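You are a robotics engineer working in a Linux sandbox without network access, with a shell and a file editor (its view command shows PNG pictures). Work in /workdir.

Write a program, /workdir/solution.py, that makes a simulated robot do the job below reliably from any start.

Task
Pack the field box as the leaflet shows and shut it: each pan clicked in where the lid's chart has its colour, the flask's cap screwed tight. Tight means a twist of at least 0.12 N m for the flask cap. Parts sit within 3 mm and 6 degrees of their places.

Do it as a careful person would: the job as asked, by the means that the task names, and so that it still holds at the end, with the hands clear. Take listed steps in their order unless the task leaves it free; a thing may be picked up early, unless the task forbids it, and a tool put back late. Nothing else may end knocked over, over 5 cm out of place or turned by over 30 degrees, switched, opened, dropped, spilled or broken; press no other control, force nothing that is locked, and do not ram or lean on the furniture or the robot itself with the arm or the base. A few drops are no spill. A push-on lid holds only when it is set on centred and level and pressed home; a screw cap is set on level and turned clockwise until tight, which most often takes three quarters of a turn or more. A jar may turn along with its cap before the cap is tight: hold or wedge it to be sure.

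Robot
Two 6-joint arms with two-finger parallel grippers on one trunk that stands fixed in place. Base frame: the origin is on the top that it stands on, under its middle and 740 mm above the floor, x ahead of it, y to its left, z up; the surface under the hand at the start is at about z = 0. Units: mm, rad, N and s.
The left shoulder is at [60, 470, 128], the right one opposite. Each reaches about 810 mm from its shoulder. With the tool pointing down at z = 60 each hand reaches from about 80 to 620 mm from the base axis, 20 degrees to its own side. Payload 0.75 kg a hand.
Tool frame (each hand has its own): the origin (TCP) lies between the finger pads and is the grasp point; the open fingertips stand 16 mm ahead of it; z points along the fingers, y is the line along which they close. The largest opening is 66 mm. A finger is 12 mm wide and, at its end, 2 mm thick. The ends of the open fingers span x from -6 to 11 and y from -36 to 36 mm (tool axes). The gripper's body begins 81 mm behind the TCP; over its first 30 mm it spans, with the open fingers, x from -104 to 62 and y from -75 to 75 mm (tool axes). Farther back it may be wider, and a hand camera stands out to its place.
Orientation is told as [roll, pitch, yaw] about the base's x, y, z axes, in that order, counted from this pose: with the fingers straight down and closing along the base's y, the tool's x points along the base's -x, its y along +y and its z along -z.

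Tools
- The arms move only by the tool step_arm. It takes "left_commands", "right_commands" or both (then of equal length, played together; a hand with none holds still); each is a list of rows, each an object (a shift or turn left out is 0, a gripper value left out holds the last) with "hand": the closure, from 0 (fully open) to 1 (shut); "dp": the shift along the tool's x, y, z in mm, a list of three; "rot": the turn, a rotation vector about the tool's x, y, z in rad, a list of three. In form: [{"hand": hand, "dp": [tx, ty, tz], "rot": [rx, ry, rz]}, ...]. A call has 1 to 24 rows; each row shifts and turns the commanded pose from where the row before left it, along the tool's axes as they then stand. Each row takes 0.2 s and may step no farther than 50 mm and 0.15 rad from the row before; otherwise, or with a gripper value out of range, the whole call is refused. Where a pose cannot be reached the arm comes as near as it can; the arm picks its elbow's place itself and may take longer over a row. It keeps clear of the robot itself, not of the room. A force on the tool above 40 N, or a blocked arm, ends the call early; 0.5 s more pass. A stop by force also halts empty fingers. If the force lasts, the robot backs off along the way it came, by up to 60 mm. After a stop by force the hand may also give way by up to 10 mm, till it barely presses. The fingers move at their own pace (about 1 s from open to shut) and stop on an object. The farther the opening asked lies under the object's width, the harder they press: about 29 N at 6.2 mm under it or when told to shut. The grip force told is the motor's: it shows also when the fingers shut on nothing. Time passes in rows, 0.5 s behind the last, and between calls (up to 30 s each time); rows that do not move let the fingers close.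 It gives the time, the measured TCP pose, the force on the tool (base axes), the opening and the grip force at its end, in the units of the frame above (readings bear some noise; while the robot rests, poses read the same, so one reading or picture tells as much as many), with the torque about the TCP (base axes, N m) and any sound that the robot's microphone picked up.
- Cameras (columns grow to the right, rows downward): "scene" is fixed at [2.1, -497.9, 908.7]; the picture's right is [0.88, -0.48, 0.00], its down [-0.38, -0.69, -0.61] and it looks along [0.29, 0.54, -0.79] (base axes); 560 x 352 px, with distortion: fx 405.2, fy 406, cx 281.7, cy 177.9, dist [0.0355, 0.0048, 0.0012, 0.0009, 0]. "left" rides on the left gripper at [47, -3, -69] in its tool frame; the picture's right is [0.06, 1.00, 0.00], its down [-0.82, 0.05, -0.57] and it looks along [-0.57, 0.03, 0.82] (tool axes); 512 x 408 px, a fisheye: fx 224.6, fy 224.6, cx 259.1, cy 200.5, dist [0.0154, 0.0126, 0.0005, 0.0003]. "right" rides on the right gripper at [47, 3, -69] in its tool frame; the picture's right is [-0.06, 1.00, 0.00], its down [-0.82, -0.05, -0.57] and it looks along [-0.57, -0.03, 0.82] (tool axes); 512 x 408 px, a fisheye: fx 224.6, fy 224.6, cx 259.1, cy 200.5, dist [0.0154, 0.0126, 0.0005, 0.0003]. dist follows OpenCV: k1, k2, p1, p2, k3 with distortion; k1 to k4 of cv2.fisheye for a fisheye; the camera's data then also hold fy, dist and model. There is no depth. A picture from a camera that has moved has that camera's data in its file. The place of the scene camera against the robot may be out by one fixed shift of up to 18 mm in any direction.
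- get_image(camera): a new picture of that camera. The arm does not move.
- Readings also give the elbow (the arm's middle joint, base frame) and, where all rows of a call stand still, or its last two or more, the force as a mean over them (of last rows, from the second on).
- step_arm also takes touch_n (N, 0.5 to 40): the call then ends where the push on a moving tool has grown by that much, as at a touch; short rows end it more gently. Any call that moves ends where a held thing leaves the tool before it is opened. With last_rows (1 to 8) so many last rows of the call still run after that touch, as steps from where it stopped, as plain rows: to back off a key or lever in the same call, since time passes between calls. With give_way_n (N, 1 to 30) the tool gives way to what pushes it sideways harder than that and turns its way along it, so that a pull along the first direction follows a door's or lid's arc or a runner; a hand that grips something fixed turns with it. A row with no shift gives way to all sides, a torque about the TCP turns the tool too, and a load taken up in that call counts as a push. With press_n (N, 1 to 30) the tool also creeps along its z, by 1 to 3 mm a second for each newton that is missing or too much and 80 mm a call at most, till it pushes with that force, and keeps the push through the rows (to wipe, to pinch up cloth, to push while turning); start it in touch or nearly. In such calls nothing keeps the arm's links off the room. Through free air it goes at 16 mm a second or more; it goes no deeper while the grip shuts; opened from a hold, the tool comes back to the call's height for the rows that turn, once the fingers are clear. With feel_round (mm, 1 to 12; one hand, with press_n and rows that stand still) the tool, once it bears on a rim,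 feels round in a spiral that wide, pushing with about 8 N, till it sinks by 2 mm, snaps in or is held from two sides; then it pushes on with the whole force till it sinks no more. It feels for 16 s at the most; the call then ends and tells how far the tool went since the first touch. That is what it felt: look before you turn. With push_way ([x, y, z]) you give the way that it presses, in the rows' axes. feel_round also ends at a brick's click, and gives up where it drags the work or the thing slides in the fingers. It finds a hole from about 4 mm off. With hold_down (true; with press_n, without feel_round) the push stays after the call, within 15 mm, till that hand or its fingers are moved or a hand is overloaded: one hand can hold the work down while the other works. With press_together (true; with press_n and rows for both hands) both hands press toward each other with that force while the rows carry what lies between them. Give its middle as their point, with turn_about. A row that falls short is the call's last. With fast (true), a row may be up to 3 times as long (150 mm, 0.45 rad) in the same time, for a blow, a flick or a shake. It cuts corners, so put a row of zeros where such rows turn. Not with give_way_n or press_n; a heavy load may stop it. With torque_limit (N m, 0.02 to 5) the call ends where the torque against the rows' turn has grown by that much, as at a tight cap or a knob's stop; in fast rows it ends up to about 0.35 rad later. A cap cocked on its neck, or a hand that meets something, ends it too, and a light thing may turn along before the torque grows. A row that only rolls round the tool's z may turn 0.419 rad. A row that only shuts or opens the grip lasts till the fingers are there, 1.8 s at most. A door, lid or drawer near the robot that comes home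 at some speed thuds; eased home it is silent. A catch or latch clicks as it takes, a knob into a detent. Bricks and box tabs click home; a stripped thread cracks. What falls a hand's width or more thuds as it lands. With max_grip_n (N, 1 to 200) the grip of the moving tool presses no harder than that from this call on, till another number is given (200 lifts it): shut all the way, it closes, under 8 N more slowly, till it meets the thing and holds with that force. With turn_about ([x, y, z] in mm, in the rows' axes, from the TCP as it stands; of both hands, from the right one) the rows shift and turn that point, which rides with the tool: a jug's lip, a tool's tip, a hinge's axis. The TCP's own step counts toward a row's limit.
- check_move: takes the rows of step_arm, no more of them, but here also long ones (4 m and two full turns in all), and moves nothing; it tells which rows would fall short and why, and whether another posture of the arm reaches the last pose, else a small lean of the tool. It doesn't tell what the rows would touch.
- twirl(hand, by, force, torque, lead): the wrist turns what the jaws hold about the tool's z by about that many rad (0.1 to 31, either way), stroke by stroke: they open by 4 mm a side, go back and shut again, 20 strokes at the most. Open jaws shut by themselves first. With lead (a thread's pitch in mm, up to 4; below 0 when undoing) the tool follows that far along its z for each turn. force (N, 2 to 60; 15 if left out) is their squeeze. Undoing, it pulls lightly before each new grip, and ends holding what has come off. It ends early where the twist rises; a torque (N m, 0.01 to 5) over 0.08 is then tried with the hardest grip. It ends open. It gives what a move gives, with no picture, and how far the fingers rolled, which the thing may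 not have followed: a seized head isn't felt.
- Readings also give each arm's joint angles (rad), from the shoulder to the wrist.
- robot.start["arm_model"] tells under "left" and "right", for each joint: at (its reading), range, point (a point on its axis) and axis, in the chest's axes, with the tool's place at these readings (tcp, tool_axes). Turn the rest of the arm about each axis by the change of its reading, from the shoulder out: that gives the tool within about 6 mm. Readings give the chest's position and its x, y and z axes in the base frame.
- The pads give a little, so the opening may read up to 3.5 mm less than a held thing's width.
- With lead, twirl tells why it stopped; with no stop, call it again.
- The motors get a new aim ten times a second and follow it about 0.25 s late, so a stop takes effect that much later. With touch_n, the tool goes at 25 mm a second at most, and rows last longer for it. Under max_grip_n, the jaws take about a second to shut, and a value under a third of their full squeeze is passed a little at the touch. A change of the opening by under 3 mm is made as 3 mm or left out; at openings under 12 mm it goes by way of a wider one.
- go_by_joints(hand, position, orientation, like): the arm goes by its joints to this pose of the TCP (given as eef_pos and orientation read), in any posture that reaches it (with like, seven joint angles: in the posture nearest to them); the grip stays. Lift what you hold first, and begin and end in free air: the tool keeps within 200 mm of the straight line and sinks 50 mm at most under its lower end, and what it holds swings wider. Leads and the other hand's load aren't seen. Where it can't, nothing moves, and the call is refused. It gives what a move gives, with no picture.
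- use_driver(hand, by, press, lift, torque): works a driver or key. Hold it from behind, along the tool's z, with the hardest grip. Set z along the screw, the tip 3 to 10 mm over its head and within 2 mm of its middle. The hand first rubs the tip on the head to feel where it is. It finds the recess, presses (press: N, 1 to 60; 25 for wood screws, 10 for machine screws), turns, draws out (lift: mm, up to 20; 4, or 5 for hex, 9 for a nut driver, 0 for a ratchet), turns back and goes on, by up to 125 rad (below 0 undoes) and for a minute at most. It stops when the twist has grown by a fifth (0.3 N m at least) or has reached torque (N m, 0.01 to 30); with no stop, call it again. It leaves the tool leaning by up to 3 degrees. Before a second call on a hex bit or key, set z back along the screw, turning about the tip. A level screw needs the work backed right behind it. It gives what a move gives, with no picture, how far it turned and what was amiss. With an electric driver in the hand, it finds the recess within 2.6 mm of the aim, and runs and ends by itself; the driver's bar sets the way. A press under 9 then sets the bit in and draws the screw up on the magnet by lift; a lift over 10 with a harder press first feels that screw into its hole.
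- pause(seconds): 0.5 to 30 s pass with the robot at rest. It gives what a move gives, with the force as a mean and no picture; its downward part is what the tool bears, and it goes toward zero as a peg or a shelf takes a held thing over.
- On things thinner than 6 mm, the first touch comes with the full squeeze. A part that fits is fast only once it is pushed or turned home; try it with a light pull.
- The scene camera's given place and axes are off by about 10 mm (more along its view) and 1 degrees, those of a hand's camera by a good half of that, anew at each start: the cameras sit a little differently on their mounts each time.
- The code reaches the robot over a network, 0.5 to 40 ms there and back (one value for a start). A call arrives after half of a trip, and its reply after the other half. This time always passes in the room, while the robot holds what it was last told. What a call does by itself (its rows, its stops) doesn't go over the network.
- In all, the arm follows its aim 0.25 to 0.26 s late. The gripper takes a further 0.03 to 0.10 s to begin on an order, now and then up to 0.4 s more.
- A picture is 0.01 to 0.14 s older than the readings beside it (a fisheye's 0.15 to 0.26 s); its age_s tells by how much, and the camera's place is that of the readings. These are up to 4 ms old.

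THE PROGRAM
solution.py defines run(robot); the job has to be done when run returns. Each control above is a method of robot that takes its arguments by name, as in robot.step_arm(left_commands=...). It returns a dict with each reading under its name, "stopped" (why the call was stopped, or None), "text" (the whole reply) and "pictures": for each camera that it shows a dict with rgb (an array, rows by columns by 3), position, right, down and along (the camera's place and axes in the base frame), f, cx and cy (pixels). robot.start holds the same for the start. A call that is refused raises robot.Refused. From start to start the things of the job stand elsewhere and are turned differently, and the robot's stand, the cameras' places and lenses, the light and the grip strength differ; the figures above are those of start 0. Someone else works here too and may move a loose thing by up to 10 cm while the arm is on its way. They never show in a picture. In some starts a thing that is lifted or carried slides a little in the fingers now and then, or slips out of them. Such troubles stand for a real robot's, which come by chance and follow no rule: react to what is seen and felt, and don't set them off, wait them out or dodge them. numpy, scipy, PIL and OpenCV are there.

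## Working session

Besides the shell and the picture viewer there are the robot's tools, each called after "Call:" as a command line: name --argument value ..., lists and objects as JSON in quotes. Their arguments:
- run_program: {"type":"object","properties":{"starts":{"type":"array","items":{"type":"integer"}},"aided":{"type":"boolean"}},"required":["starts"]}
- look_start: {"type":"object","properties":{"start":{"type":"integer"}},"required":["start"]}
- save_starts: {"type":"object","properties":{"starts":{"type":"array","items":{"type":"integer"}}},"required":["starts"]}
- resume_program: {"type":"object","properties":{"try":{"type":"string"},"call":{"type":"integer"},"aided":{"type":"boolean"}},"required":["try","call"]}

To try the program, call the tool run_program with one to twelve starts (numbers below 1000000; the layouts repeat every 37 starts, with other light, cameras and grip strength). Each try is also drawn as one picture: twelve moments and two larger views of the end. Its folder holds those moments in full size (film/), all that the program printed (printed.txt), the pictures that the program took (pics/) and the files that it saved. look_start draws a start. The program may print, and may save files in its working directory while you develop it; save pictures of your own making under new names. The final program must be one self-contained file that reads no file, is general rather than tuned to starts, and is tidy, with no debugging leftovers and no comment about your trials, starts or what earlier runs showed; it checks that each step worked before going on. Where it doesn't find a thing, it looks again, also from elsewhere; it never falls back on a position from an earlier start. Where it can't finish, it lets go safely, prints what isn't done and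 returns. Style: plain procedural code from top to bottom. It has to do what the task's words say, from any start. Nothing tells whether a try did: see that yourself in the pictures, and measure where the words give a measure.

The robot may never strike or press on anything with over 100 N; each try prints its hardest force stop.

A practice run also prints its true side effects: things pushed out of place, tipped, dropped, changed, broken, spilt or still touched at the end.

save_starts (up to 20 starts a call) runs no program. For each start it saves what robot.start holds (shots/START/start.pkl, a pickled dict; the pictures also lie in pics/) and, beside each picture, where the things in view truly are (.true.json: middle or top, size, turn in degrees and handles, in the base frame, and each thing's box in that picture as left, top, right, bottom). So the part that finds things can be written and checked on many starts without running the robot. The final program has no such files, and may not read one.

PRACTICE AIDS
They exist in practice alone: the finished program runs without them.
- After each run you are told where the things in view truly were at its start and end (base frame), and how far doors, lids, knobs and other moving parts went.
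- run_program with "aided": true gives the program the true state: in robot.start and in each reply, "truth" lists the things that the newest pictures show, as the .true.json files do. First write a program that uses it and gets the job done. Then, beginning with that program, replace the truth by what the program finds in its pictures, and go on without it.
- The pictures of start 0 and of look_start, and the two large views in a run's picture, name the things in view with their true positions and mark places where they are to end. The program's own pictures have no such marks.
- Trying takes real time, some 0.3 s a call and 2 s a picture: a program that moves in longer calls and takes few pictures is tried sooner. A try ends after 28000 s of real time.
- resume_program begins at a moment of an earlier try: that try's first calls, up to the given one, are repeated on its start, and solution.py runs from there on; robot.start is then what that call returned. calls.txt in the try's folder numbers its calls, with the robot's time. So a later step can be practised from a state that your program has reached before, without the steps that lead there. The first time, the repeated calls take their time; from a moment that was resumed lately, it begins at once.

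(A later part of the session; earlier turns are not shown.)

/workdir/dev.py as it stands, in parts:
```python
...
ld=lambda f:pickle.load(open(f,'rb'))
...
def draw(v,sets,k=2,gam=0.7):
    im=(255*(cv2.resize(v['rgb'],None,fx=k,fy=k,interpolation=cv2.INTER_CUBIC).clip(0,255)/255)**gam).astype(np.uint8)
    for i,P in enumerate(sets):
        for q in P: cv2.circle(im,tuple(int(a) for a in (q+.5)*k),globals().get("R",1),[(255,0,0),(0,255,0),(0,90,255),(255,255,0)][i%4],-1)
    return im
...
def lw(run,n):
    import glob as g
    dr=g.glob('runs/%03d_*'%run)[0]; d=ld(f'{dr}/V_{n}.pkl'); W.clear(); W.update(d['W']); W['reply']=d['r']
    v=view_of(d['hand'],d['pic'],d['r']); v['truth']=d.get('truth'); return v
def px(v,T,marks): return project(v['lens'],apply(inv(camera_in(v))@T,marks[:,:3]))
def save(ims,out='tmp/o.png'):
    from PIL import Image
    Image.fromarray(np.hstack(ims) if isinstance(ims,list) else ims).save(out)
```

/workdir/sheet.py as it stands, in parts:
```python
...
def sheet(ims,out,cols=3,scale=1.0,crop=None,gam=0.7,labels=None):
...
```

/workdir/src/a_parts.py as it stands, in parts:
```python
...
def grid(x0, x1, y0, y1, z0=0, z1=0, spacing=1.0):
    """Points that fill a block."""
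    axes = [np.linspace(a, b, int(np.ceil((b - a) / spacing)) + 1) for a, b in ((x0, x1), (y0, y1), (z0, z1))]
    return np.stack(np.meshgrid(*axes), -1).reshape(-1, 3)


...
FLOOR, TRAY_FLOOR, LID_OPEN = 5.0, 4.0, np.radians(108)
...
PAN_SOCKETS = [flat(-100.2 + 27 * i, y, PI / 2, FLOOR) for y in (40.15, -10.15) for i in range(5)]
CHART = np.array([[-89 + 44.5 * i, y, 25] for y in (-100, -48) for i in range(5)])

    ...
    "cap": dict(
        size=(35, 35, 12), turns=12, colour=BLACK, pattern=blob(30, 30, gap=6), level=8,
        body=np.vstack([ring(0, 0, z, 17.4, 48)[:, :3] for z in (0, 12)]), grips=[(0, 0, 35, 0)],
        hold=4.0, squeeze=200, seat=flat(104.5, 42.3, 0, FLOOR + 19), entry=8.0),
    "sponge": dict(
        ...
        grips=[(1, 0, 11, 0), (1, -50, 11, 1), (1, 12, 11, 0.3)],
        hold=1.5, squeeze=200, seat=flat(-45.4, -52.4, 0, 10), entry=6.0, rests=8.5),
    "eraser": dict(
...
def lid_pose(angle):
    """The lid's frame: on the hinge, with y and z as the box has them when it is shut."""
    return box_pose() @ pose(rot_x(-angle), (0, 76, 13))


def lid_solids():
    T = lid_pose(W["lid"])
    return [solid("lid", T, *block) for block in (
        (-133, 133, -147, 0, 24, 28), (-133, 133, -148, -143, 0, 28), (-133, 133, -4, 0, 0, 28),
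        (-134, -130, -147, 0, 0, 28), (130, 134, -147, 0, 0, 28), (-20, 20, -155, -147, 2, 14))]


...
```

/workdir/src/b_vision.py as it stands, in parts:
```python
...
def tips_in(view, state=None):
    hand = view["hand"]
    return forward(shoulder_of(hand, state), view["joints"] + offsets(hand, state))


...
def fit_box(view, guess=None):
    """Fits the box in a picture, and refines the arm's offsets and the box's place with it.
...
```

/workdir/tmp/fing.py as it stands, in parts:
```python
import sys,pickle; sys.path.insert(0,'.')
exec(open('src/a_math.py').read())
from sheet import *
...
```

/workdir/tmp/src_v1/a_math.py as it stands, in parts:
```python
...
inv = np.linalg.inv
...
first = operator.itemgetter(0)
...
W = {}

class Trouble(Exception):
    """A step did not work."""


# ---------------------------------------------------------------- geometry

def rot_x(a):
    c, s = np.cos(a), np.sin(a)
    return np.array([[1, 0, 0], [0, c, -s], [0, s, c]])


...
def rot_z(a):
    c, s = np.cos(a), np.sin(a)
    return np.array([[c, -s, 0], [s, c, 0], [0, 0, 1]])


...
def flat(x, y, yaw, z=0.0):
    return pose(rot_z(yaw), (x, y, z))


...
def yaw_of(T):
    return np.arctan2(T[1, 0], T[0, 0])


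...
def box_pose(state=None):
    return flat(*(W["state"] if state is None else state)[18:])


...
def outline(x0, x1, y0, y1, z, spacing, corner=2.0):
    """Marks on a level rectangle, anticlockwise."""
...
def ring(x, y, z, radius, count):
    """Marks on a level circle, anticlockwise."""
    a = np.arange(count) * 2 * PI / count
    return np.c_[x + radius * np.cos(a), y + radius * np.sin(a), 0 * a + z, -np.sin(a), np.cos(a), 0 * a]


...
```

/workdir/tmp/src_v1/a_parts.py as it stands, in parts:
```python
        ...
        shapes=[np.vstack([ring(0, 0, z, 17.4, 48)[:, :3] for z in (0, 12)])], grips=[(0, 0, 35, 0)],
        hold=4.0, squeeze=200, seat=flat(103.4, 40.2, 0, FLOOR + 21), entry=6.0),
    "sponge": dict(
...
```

View /workdir/start0/pics/000_scene.png

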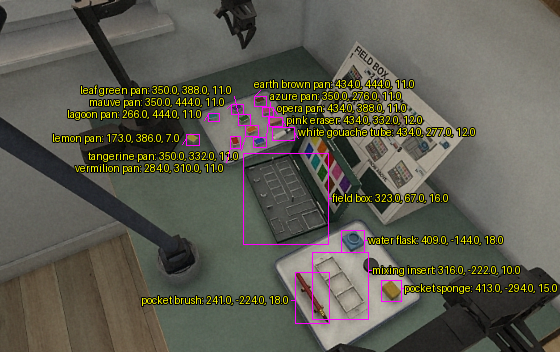

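```bash
cd /workdir && cat runs/021_start34/log.txt | grep -v -e settle -e lower -e "  press" | cut -c1-230 | head -90; ls runs/021_start34 | head -30
```

```text
   0.0 path 0 20.00 [20. 20.]
   2.2 look 0 left [209.63 297.56 208.6 ]
   2.2 path 0 20.00 [20. 20.]
   3.9 look 1 left [362.77 313.53 209.  ]
   3.9 path 0 20.00 [20. 20.]
   6.5 path 0 20.00 [20. 20.]
   9.1 look 2 right [ 209.83 -297.74  209.6 ]
   9.1 path 0 20.00 [20. 20.]
  10.8 look 3 right [ 359.3  -313.23  209.1 ]
  10.8 path 0 20.00 [20. 20.]
  13.6 path 0 20.00 [20. 20.]
  17.3 look 4 left [245.06  28.47 202.6 ]
  17.3 path 0 20.00 [20. 20.]
  22.2 look 5 left [226.54  87.45 182.9 ]
  22.2 chart [1. 1. 1. 1. 0. 1. 1. 1. 1. 0.] [0 1 2 3 4 5 6 7 8 9]
  22.2 path 0 20.00 [20. 20.]
  26.4 look 6 left [207.49 -26.48 185.89]
  26.4 chart [1. 1. 1. 1. 1. 1. 1. 1. 1. 1.] [0 1 2 3 4 5 6 7 8 9]
  26.4 path 0 20.00 [20. 20.]
  32.8 path 0 20.00 [20. 20.]
  36.1 look 7 right [229.18 -56.39 179.4 ]
  36.1 path 0 20.00 [20. 20.]
  37.8 look 8 right [207.71  25.86 181.6 ]
  37.8 survey [ -0.     0.01  -0.    -0.01   0.02  -0.09   0.62   0.6   -0.1   -0.    -0.01   0.     0.02   0.01  -0.04  -0.08  -1.22   0.35 257.83  18.02   4.74] {'lemon pan': (1.0, array([117.01, 336.26,  -0.47])), 'tangerine pa
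  37.8 ===== tangerine pan
  37.8 plan tangerine pan 0.20 0.20 ('left', 7) [-0.   -3.5   6.    2.22  2.22  0.  ] None
  37.8 path 0 20.00 [20. 20.]
  66.0 path 0 11.86 [20. 20.]
  70.6 look 9 left [302.27 279.28  52.72]
  70.6 seen tangerine pan 0.99 [-2.55 -0.01 -0.02] ([300.0, 282.0, 11.0], -86.0, 0, [4.0, 17.0], array([-259.41,   50.08,   11.  ]))
  74.6 closed 30.80 27.00
  76.4 path 7 1.50 [20.   19.68]
  79.9 look 10 left [271.04 110.79  52.73]
  79.9 sight 1.00 [ 0.01 -0.21  0.31 -0.28 -0.13 -0.22] (108, 118, array([ 0.2 ,  1.18, -0.01,  0.5 ,  0.07, -0.82]))
  84.0 look 11 left [291.76  90.05  16.2 ]
  84.0 sight 1.00 [-0.03 -0.02 -0.02  0.02  0.28 -0.19] (99, 112, array([ 0.31,  0.83, -0.15,  0.59,  0.33, -0.52]))
  84.0 hover [ 0.87  0.26  6.29  0.49  1.09 -0.12] [ 0.03 -3.29  5.06] ([298.0, 96.0, 18.0], -88.0, 1, [11.0, 25.0], array([-73.59,  41.59,  18.  ]))
  96.4 look 12 left [292.72  88.11  12.35]
  96.4 sight 1.00 [-0.02  0.49  1.59 -1.63  0.15  0.52] (98, 110, array([ 0.41,  0.34,  0.08,  0.38,  0.24, -0.37]))
  96.4 hover [ 1.54 -1.25  3.75 -2.51 -0.12  0.94] [-0.   -3.88  3.36] ([298.0, 94.0, 14.0], -87.0, 3, [7.0, 21.0], array([-71.59,  41.52,  14.  ]))
  97.4 look 13 left [291.51  89.21  20.8 ]
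  97.4 sight 1.00 [-0.02  0.01 -0.    0.    0.14 -0.03] (99, 112, array([ 0.75, -0.67,  0.08,  0.23, -0.02, -1.05]))
  97.4 hover [-0.86  0.55 12.35 -0.41 -0.13  0.45] [ 0.01 -3.89  3.36] ([297.0, 94.0, 23.0], -88.0, 1, [16.0, 30.0], array([-73.34,  38.29,  23.  ]))
 107.4 step ['heard: snap'] None
 111.3 look 14 left [269.9  110.16  47.59]
 111.3 after tangerine pan True 1.00 [-0.05  0.01  0.01 -0.22  0.42 -0.09] ([298.0, 94.0, 12.0], -89.0, 0, [5.0, 18.0], array([-73.33,  39.29,  12.  ]))
 111.3 ===== opera pan
 111.3 plan opera pan 0.27 0.27 ('left', 0) [ 0.    3.5   6.    2.22 -2.22 -0.  ] None
 112.6 path 10 2.64 [20. 20.]
 117.1 look 15 left [380.38 334.42  59.9 ]
 117.1 seen opera pan 1.00 [ 0.05 -1.92 -1.04] ([384.0, 338.0, 11.0], -96.0, 0, [4.0, 17.0], array([-315.79,  129.53,   11.  ]))
 120.7 closed 30.80 26.50
 122.5 path 13 2.32 [20. 20.]
 127.8 look 16 left [268.86  57.37  51.19]
 127.8 sight 1.00 [ 0.01  0.23  0.17  0.13 -0.06  0.13] (118, 127, array([ 0.41, -0.24, -0.05, -0.03, -0.08, -0.46]))
 131.9 look 17 left [294.47  34.83  16.53]
 131.9 sight 1.00 [-0.02  0.05 -0.06 -0.07  0.21  0.08] (91, 104, array([ 0.66,  0.07,  0.38,  1.19, -0.06, -0.53]))
 131.9 hover [-0.87 -0.4   5.29 -0.32 -0.29  0.22] [0.01 3.23 5.91] ([300.0, 40.0, 17.0], -88.0, 1, [10.0, 24.0], array([-19.3 ,  40.34,  17.  ]))
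 140.3 step ['heard: snap'] None
 144.2 look 18 left [272.96  56.32  48.39]
 144.2 after opera pan True 1.00 [ 0.18  0.05  0.03  0.4  -0.32 -0.09] ([300.0, 40.0, 12.0], -88.0, 0, [5.0, 18.0], array([-19.3 ,  40.34,  12.  ]))
 144.2 ===== black pan
 144.2 plan black pan 0.04 0.04 ('left', 7) [-0.   -3.5   6.    2.22  2.22  0.  ] None
 145.4 path 4 1.39 [20. 20.]
 148.9 look 19 left [241.74 341.43  54.82]
 148.9 seen black pan 0.95 [-3.56 -1.49  2.41] None
 152.0 closed 30.80 27.40
 153.9 path 4 4.15 [20. 20.]
 157.7 look 20 left [240.85   6.91  54.72]
 157.7 sight 1.00 [ 0.09  0.38 -0.1   0.06 -0.28  0.35] (94, 104, array([ 0.43, -0.14,  0.27,  0.16,  0.39,  0.06]))
 160.8 look 21 left [244.8    5.5   18.28]
 160.8 sight 1.00 [ 0.   -0.04 -0.12  0.13 -0.01  0.1 ] (84, 92, array([ 0.34, -0.02,  0.36,  0.02,  0.47, -1.32]))
 160.8 hover [ 0.32 -0.21  6.48  0.    0.43  0.3 ] [-0.09 -3.82  6.52] None
 168.8 step ['heard: snap'] None
 172.7 look 22 left [244.32   6.85  52.36]
 172.7 after black pan True 1.00 [ 0.09 -0.33 -1.73  1.34  0.45 -0.38] None
 172.7 ===== flask
 172.7 plan flask 3.34 3.34 ('right', 7) [-0.   -3.5   7.5   2.22  2.22  0.  ] None
 172.7 path 3 1.81 [20. 20.]
 182.0 path 0 12.76 [20. 20.]
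 186.5 look 23 right [ 350.41 -214.     59.9 ]
 186.5 seen flask 0.99 [-1.93 -4.26  6.17] ([370.0, -191.0, 18.0], -87.0, 0, [4.0, 31.0], array([212.89, 106.3 ,  18.  ]))
 191.0 closed 41.00 27.00
 192.8 path 10 1.50 [20.   16.19]
 204.6 look 24 right [292.86 -85.59  71.16]
 204.6 sight 0.70 [ 0.07  0.03  1.53 -0.71 -1.08  0.32] (97, 101, array([-0.87,  1.22,  0.82, -0.66, -0.22, -0.68]))
 206.8 look 25 right [299.4  -84.18  21.1 ]
 206.8 sight 0.53 [-0.3  -0.58 -0.36  2.76  1.07 -0.92] (84, 87, array([-0.35,  0.27,  0.62, -0.4 , -0.28,  0.1 ]))
 206.8 hover [-0.37 -0.03 10.29  2.84  0.94 -0.94] [ 0.25 -2.71  6.41] ([305.0, -83.0, 27.0], -179.0, 1, [13.0, 40.0], array([103.77,  43.2 ,  27.  ]))
 211.1 look 26 right [299.89 -84.6   14.09]
V_0.pkl
V_1.pkl
V_10.pkl
V_11.pkl
V_12.pkl
V_13.pkl
V_14.pkl
V_15.pkl
V_16.pkl
V_17.pkl
V_18.pkl
V_19.pkl
V_2.pkl
V_20.pkl
V_21.pkl
V_22.pkl
V_23.pkl
V_24.pkl
V_25.pkl
V_26.pkl
V_27.pkl
V_28.pkl
V_29.pkl
V_3.pkl
V_30.pkl
V_31.pkl
V_32.pkl
V_33.pkl
V_34.pkl
V_35.pkl
```

```bash
cd /workdir && ls runs/024_start34 | grep -v V_ ; grep -v settle runs/024_start34/log.txt | cut -c1-260 | tail -22; cat exp7.py; grep -n -B3 -A8 "left the tool" runs/02[1-7]*/log.txt | cut -c1-200 | head -50
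```

```text
calls.txt
film
film.png
log.txt
pics
printed.txt
solution.py
 215.2 turn 440 [-0.69  1.41 -0.06  0.09 -0.28  0.28] 30.75 [0.96 3.61 1.71] [ 0.07  0.11 -0.01] None
 216.5 turn 450 [-0.84  1.49 -0.19  0.19 -0.05  0.19] 30.56 [0.65 2.02 2.87] [ 0.03 -0.06  0.04] None
 217.8 turn 460 [-1.03  1.23 -0.21  0.12 -0.22  0.62] 30.45 [0.9  3.18 3.49] [-0.14  0.17  0.01] None
 219.1 turn 470 [-0.85  1.22 -0.13  0.11 -0.02  0.65] 30.45 [-1.44 -0.59 -0.31] [-0.09  0.03  0.05] None
 220.5 turn 480 [-1.    1.32 -0.16  0.08 -0.29  0.22] 30.33 [0.41 2.17 2.85] [0.03 0.14 0.02] None
 221.8 turn 490 [-1.03  1.01  0.92 -0.02  0.06  0.6 ] 31.34 [-1.81 -2.2  -1.28] [ 0.15 -0.04  0.04] None
 223.1 turn 500 [-0.81  1.3   0.49  0.04 -0.18  0.56] 30.82 [0.84 2.8  0.82] [-0.05  0.1   0.05] None
 224.4 turn 510 [-0.82  0.93  0.66  0.18  0.07  0.6 ] 30.93 [0.06 1.18 1.17] [-0.07  0.07  0.03] None
 225.7 turn 520 [-0.84  1.    0.73  0.23  0.    0.68] 30.91 [-1.1  -1.47  0.29] [-0.02  0.07  0.04] None
 235.8 look 26 right [301.1  -85.64  31.06]
 235.8 [('field box', [259.0, 21.0, 16.0], -88.0, [0.0, 31.0]), ('water flask', [304.0, -81.0, 19.0], -180.0, [5.0, 32.0])]
 237.2 closed 35.10 [0.77 0.85 0.39] [ 0.03 -0.02  0.01]
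 238.5 turn 530 [-0.93  0.89 -0.31  0.15 -0.02  0.81] 30.66 [2.84 4.71 2.35] [-0.15  0.14  0.13] None
 238.5 look 27 right [300.26 -85.1   30.66]
 238.5 [('field box', [259.0, 21.0, 16.0], -88.0, [0.0, 31.0]), ('water flask', [304.0, -81.0, 18.0], 180.0, [5.0, 32.0])]
 239.9 turn 540 [-0.83  0.98 -0.33  0.17 -0.06  1.93] 30.56 [1.63 2.73 4.34] [-0.25  0.09  0.21] None
 239.9 look 28 right [300.08 -84.52  30.56]
 239.9 [('field box', [259.0, 21.0, 16.0], -88.0, [0.0, 31.0]), ('water flask', [304.0, -81.0, 18.0], 180.0, [5.0, 32.0])]
 241.2 turn 550 [-1.02  1.01 -0.14  0.2   0.01  2.53] 30.66 [1.38 2.94 4.05] [-0.21  0.06  0.31] None
 241.2 look 29 right [299.68 -83.94  30.66]
 241.2 [('field box', [259.0, 21.0, 16.0], -88.0, [0.0, 31.0]), ('water flask', [304.0, -81.0, 18.0], 180.0, [5.0, 32.0])]
 244.0 look 30 right [299.61 -84.2   45.16]

def run(robot):
    restore(robot); h='right'; name='insert'
    view=look(h); T=W['loose'][name]
    q,T=find_part(view, map_of(view, T[:3, 3], 116, 15), name); T=same_way_round(name,T,W['loose'][name]); T=flat(*T[:2,3],yaw_of(T),T[2,3]); note(T[:3,3])
    G=list(grips_of(name))[2][1]
    settle(h,raised(T@G,20),1.5); settle(h,T@G,1.5,tries=2); look(h)
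    set_fingers(h,0); note(opening_of(h))
    H=inv(tips(h))@T; W[h]['held']=(name,H); del W['loose'][name]
    for dz in (0,6,20,40,55,55,80,110):
        st=move_to(h,raised(T@G,dz),rest=2)
        view=look(h); F,share=fit_part(view,name,tips_in(view)@H,[3,1,3,.05,.1,.03],(5,3,1.5),True)
        note(dz,st,opening_of(h),W['reply'][h+'_gripper_force'],share,to_vector(inv(tips_in(view))@F@inv(H))*DEG,truth(name))
runs/021_start34/log.txt-335- 405.5   settle [-0.18 -0.35  1.19  0.18 -0.13  0.22] [ -6.81   5.71  -1.55  13.09  -1.12 -13.9 ]
runs/021_start34/log.txt-336- 407.0 closed 51.10 27.20
runs/021_start34/log.txt-337- 408.8 path 7 10.23 [20. 20.]
runs/021_start34/log.txt:338: 411.1 step [] stopped in row 4 (right hand): the held thing left the tool; the commanded pose is now the measured one
runs/021_start34/log.txt-339- 411.1  put_in
runs/021_start34/log.txt-340-    seat, gate = bring(hand, name, across)
runs/021_start34/log.txt-341-                 ~~~~~^^^^^^^^^^^^^^^^^^^^
runs/021_start34/log.txt-342-  File "solution.py", line 1374, in bring
runs/021_start34/log.txt-343-    travel(hand, way_in(hand, name, box_pose() @ seat, G, across + 5, near_seat(name))[1])
runs/021_start34/log.txt-344-    ~~~~~~^^^^^^^^^^^^^^^^^^^^^^^^^^^^^^^^^^^^^^^^^^^^^^^^^^^^^^^^^^^^^^^^^^^^^^^^^^^^^^^^
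runs/021_start34/log.txt-345-  File "solution.py", line 1185, in travel
runs/021_start34/log.txt-346-    raise Trouble("the %s arm was stopped on its way: %s" % (hand, stopped))
runs/021_start34/log.txt:347:<run_path>.Trouble: the right arm was stopped on its way: stopped in row 4 (right hand): the held thing left the tool; the commanded pose is now the measured one
runs/021_start34/log.txt-348-
--
runs/025_start34/log.txt-9- 257.2   settle [ 0.19 -0.2   0.74 -0.02 -0.29 -0.4 ] [ -1.54   2.92  -6.79  18.19   1.64 -14.2 ]
runs/025_start34/log.txt-10- 258.7 closed 51.10 27.50
runs/025_start34/log.txt-11- 260.7 path 7 2.50 [20. 20.]
runs/025_start34/log.txt:12: 263.0 step [] stopped in row 5 (right hand): the held thing left the tool; the commanded pose is now the measured one
--
runs/026_start34/log.txt-10- 259.9 0 None 51.10 26.70 0.92 [-0.31 -0.3  -0.2   0.08  0.23  0.14] ([280.0, -271.0, 10.0], -86.0, 0, [4.0, 16.0], array([292.56,  10.8 ,  10.  ]))
runs/026_start34/log.txt-11- 261.1 look 35 right [ 279.38 -271.13   13.71]
runs/026_start34/log.txt-12- 261.1 6 None 51.10 27.70 0.92 [-0.24 -0.28 -0.25  0.12  0.25  0.13] ([280.0, -272.0, 16.0], -87.0, 0, [9.0, 22.0], array([293.55,  10.76,  16.  ]))
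runs/026_start34/log.txt:13: 262.4 step [] stopped in row 3 (right hand): the held thing left the tool; the commanded pose is now the measured one
runs/026_start34/log.txt-14- 262.4 look 36 right [ 279.74 -268.79   30.02]
runs/026_start34/log.txt:15: 262.4 20 stopped in row 3 (right hand): the held thing left the tool; the commanded pose is now the measured one 18.30 0.20 0.62 [-2.76 -2.46  1.84  0.49 -7.02  0.85] ([28
runs/026_start34/log.txt-16- 263.5 look 37 right [ 279.22 -271.35   47.16]
runs/026_start34/log.txt-17- 263.5 40 None 0.00 14.10 0.16 [ 0.4   1.08 -1.27 -1.34 -6.22 -4.62] ([280.0, -271.0, 10.0], -87.0, 0, [4.0, 15.0], array([292.56,  10.8 ,  10.  ]))
runs/026_start34/log.txt-18- 264.7 look 38 right [ 278.84 -269.43   61.95]
runs/026_start34/log.txt-19- 264.7 55 None 0.00 14.20 0.38 [-3.57 -1.3   3.64 -2.59 -2.28  1.41] ([280.0, -271.0, 10.0], -87.0, 0, [4.0, 15.0], array([292.56,  10.8 ,  10.  ]))
runs/026_start34/log.txt-20- 265.9 look 39 right [ 280.23 -269.01   63.97]
runs/026_start34/log.txt-21- 265.9 55 None 0.00 14.30 0.38 [-3.68 -0.32  0.24  0.9  -6.33  0.03] ([280.0, -271.0, 10.0], -87.0, 0, [4.0, 15.0], array([292.56,  10.8 ,  10.  ]))
runs/026_start34/log.txt-22- 267.0 look 40 right [ 279.71 -270.76   87.45]
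runs/026_start34/log.txt-23- 267.0 80 None 0.00 14.00 0.44 [-1.75 -1.59  0.7  -2.6  -1.82 -0.43] ([280.0, -271.0, 10.0], -87.0, 0, [4.0, 15.0], array([292.56,  10.8 ,  10.  ]))
```

```bash
cd /workdir && cat > tmp/t.py <<'E'
exec(open('dev.py').read())
import glob
for n in range(30,60):
    try: d=ld(f'runs/021_start34/V_{n}.pkl')
    except: break
    print(n,d['hand'],d['W'][d['hand']]['held'] and d['W'][d['hand']]['held'][0], np.round(d['r'][d['hand']+'_eef_pos']), end=' | ')
E
python3 tmp/t.py
```

```text
30 right sponge [247. -81.  34.] | 31 right sponge [247. -80.  25.] | 32 right None [245. -82.  75.] | 33 left None [364. 220.  74.] | 34 left tube [269. -43.  73.] | 35 left tube [268. -43.  35.] | 36 left tube [269. -43.  29.] | 37 left tube [269. -42.  26.] | 38 left tube [268. -44.  26.] | 39 left None [264. -43.  78.] | 40 right None [ 201. -271.   75.] | 41 right brush [203.  70.  67.] | 42 right brush [206.  70.  28.] | 43 right brush [206.  68.  21.] | 44 right None [207.  70.  72.] | 45 left None [385. 282.  74.] | 46 left eraser [207. -71.  75.] | 47 left eraser [206. -69.  38.] | 48 left eraser [207. -69.  30.] | 49 left None [206. -67.  72.] | 50 right None [ 275. -264.   74.] | 51 right None [ 249. -312.   80.] | 
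```

```bash
cd /workdir && cat > tmp/t.py <<'E'
exec(open('dev.py').read())
v=lw(21,40); T=W['loose']['brush']; print(T[:3,3],np.degrees(yaw_of(T)), [t for t in v['truth'] if 'brush' in t['name']])
ims=[]
for n in (40,50,51):
    v=lw(21,n)
    P=[px(v,flat(*T[:2,3],yaw_of(T),z),outline(x-4,x+4,-12,12,0,2,0)) for x in (-28,28) for z in (4,18)]
    im=draw(v,[],2); ims.append(im[:,:])
sheet(ims,'tmp/o.png',2) if False else save([cv2.resize(i,None,fx=.62,fy=.62) for i in ims])
E
python3 tmp/t.py
```

```text
[ 200.02 -276.67   10.21] -87.33033685469788 [{'name': 'pocket brush', 'centre': [204.0, -275.0, 18.0], 'size': [135.0, 11.0, 11.0], 'yaw': -87.0, 'tilt': 5, 'foot_top_z': [12.0, 23.0]}]
```

View /workdir/tmp/o.png

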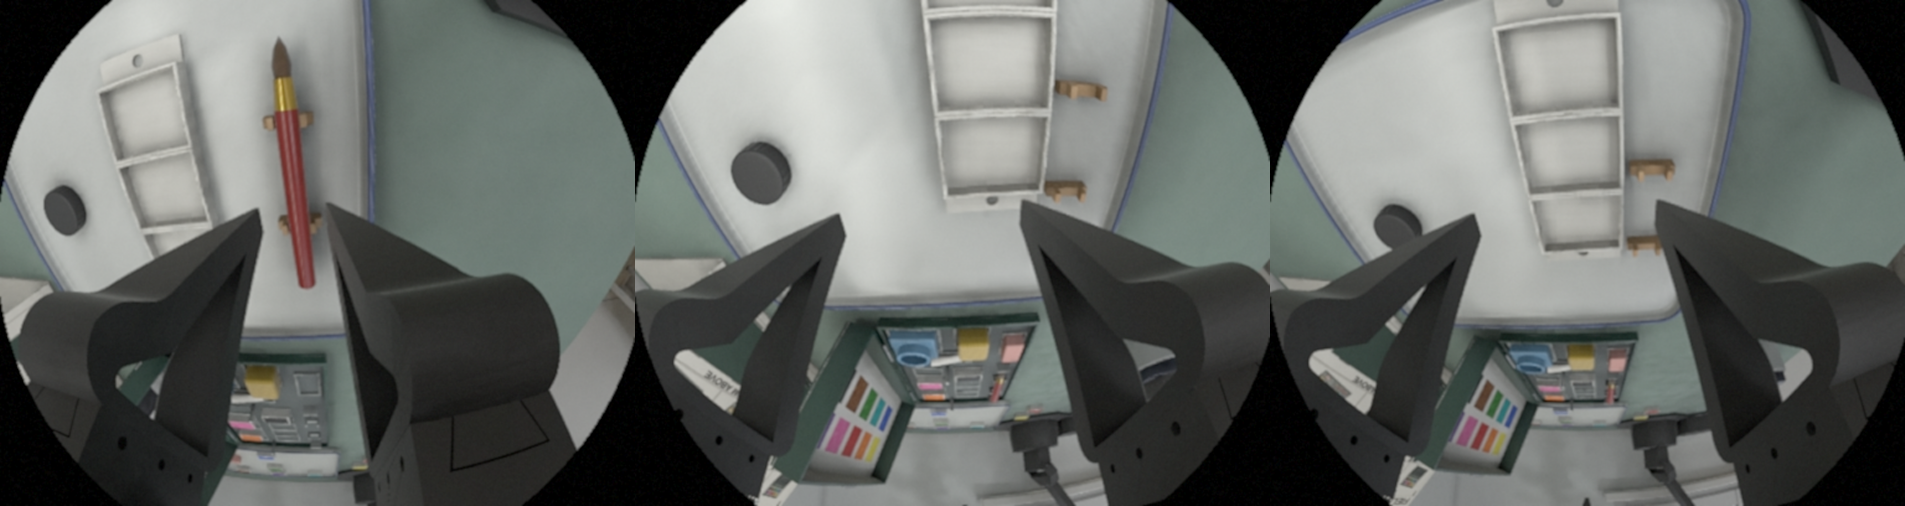

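```bash
cd /workdir && cp -r src tmp/src_v2 && python3 - <<'E'
import re
def sub(f,a,b,n=1):
    s=open(f).read(); assert s.count(a)>=1,(f,a); open(f,'w').write(s.replace(a,b))
f='src/a_parts.py'
sub(f,'''ring(0, 0, z, 17.4, 48)[:, :3] for z in (0, 12)]), grips=[(0, 0, 35, 0)],
        hold=4.0, squeeze=200, seat=flat(104.5, 42.3, 0, FLOOR + 19), entry=8.0),''','''ring(0, 0, z, 17.85, 48)[:, :3] for z in (0, 11)]), grips=[(0, 0, 36, 0)],
        hold=3.5, squeeze=200, seat=None, entry=5.0),''')
sub(f,'size=(35, 35, 12), turns=12','size=(36, 36, 11), turns=12')
sub(f,'''entry=6.0, rests=8.5),''','''entry=6.0),''')
sub(f,'''CHART = np.array([[-89 + 44.5 * i, y, 25] for y in (-100, -48) for i in range(5)])''','''CHART = np.array([[-89 + 44.5 * i, y, 28] for y in (-100, -48) for i in range(5)])
LID_DEPTH, REST_HEIGHT = 31.0, 8.5
# The cap's height on the flask when it is set on and when it is tight, and its thread.
CAP_ON, CAP_DOWN, PITCH = 22.5, 18.0, 3.0''')
sub(f,'(0, 76, 13))','(0, 74.5, 13))')
sub(f,'''        (-133, 133, -147, 0, 24, 28), (-133, 133, -148, -143, 0, 28), (-133, 133, -4, 0, 0, 28),
        (-134, -130, -147, 0, 0, 28), (130, 134, -147, 0, 0, 28), (-20, 20, -155, -147, 2, 14))]''','''        (-133, 133, -147, 0, 28, 31), (-133, 133, -148, -144, 0, 31), (-133, 133, -4, -1, 0, 31),
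        (-133, -130, -147, 0, 0, 31), (130, 133, -147, 0, 0, 31), (-20, 20, -155, -147, 2, 14))]''')
f='src/a_math.py'
sub(f,'''class Trouble(Exception):
    """A step did not work."""
''','''class Trouble(Exception):
    """A step did not work."""


def mark_missing(name, near):
    """Notes that a part is no longer where it was, and where to look for it first."""
    W["loose"].pop(name, None)
    W["boxed"].pop(name, None)
    W["hints"][name] = np.array(near[:2])
''')
E
cat > tmp/t.py <<'E'
exec(open('dev.py').read())
import glob
for run,n in ((21,5),(21,6),(28,glob.glob('runs/028*/V_*')[0].split('_')[-1][:-4])):
    v=lw(run,int(n))
    if run==21: W['state'][18:20]+=(rot_z(W['state'][20])@[-1.1,-2.05,0])[:2]
    s=fit_box(v); 
    if s is None: print('no'); continue
    lid=tips_in(v)@inv(s)@inv(box_pose())@lid_pose(LID_OPEN)
    P=[px(v,lid,np.vstack([outline(-133,133,-147.5,-1.5,z,5) for z in (0,)])),px(v,lid,np.vstack([grid(-9,9,-12,12,spacing=6)+m for m in CHART]))]
    globals().setdefault('ims',[]).append(draw(v,P,2))
save([cv2.resize(i,None,fx=.8,fy=.8) for i in ims[:2]])
E
python3 tmp/t.py
```

```text
no
```

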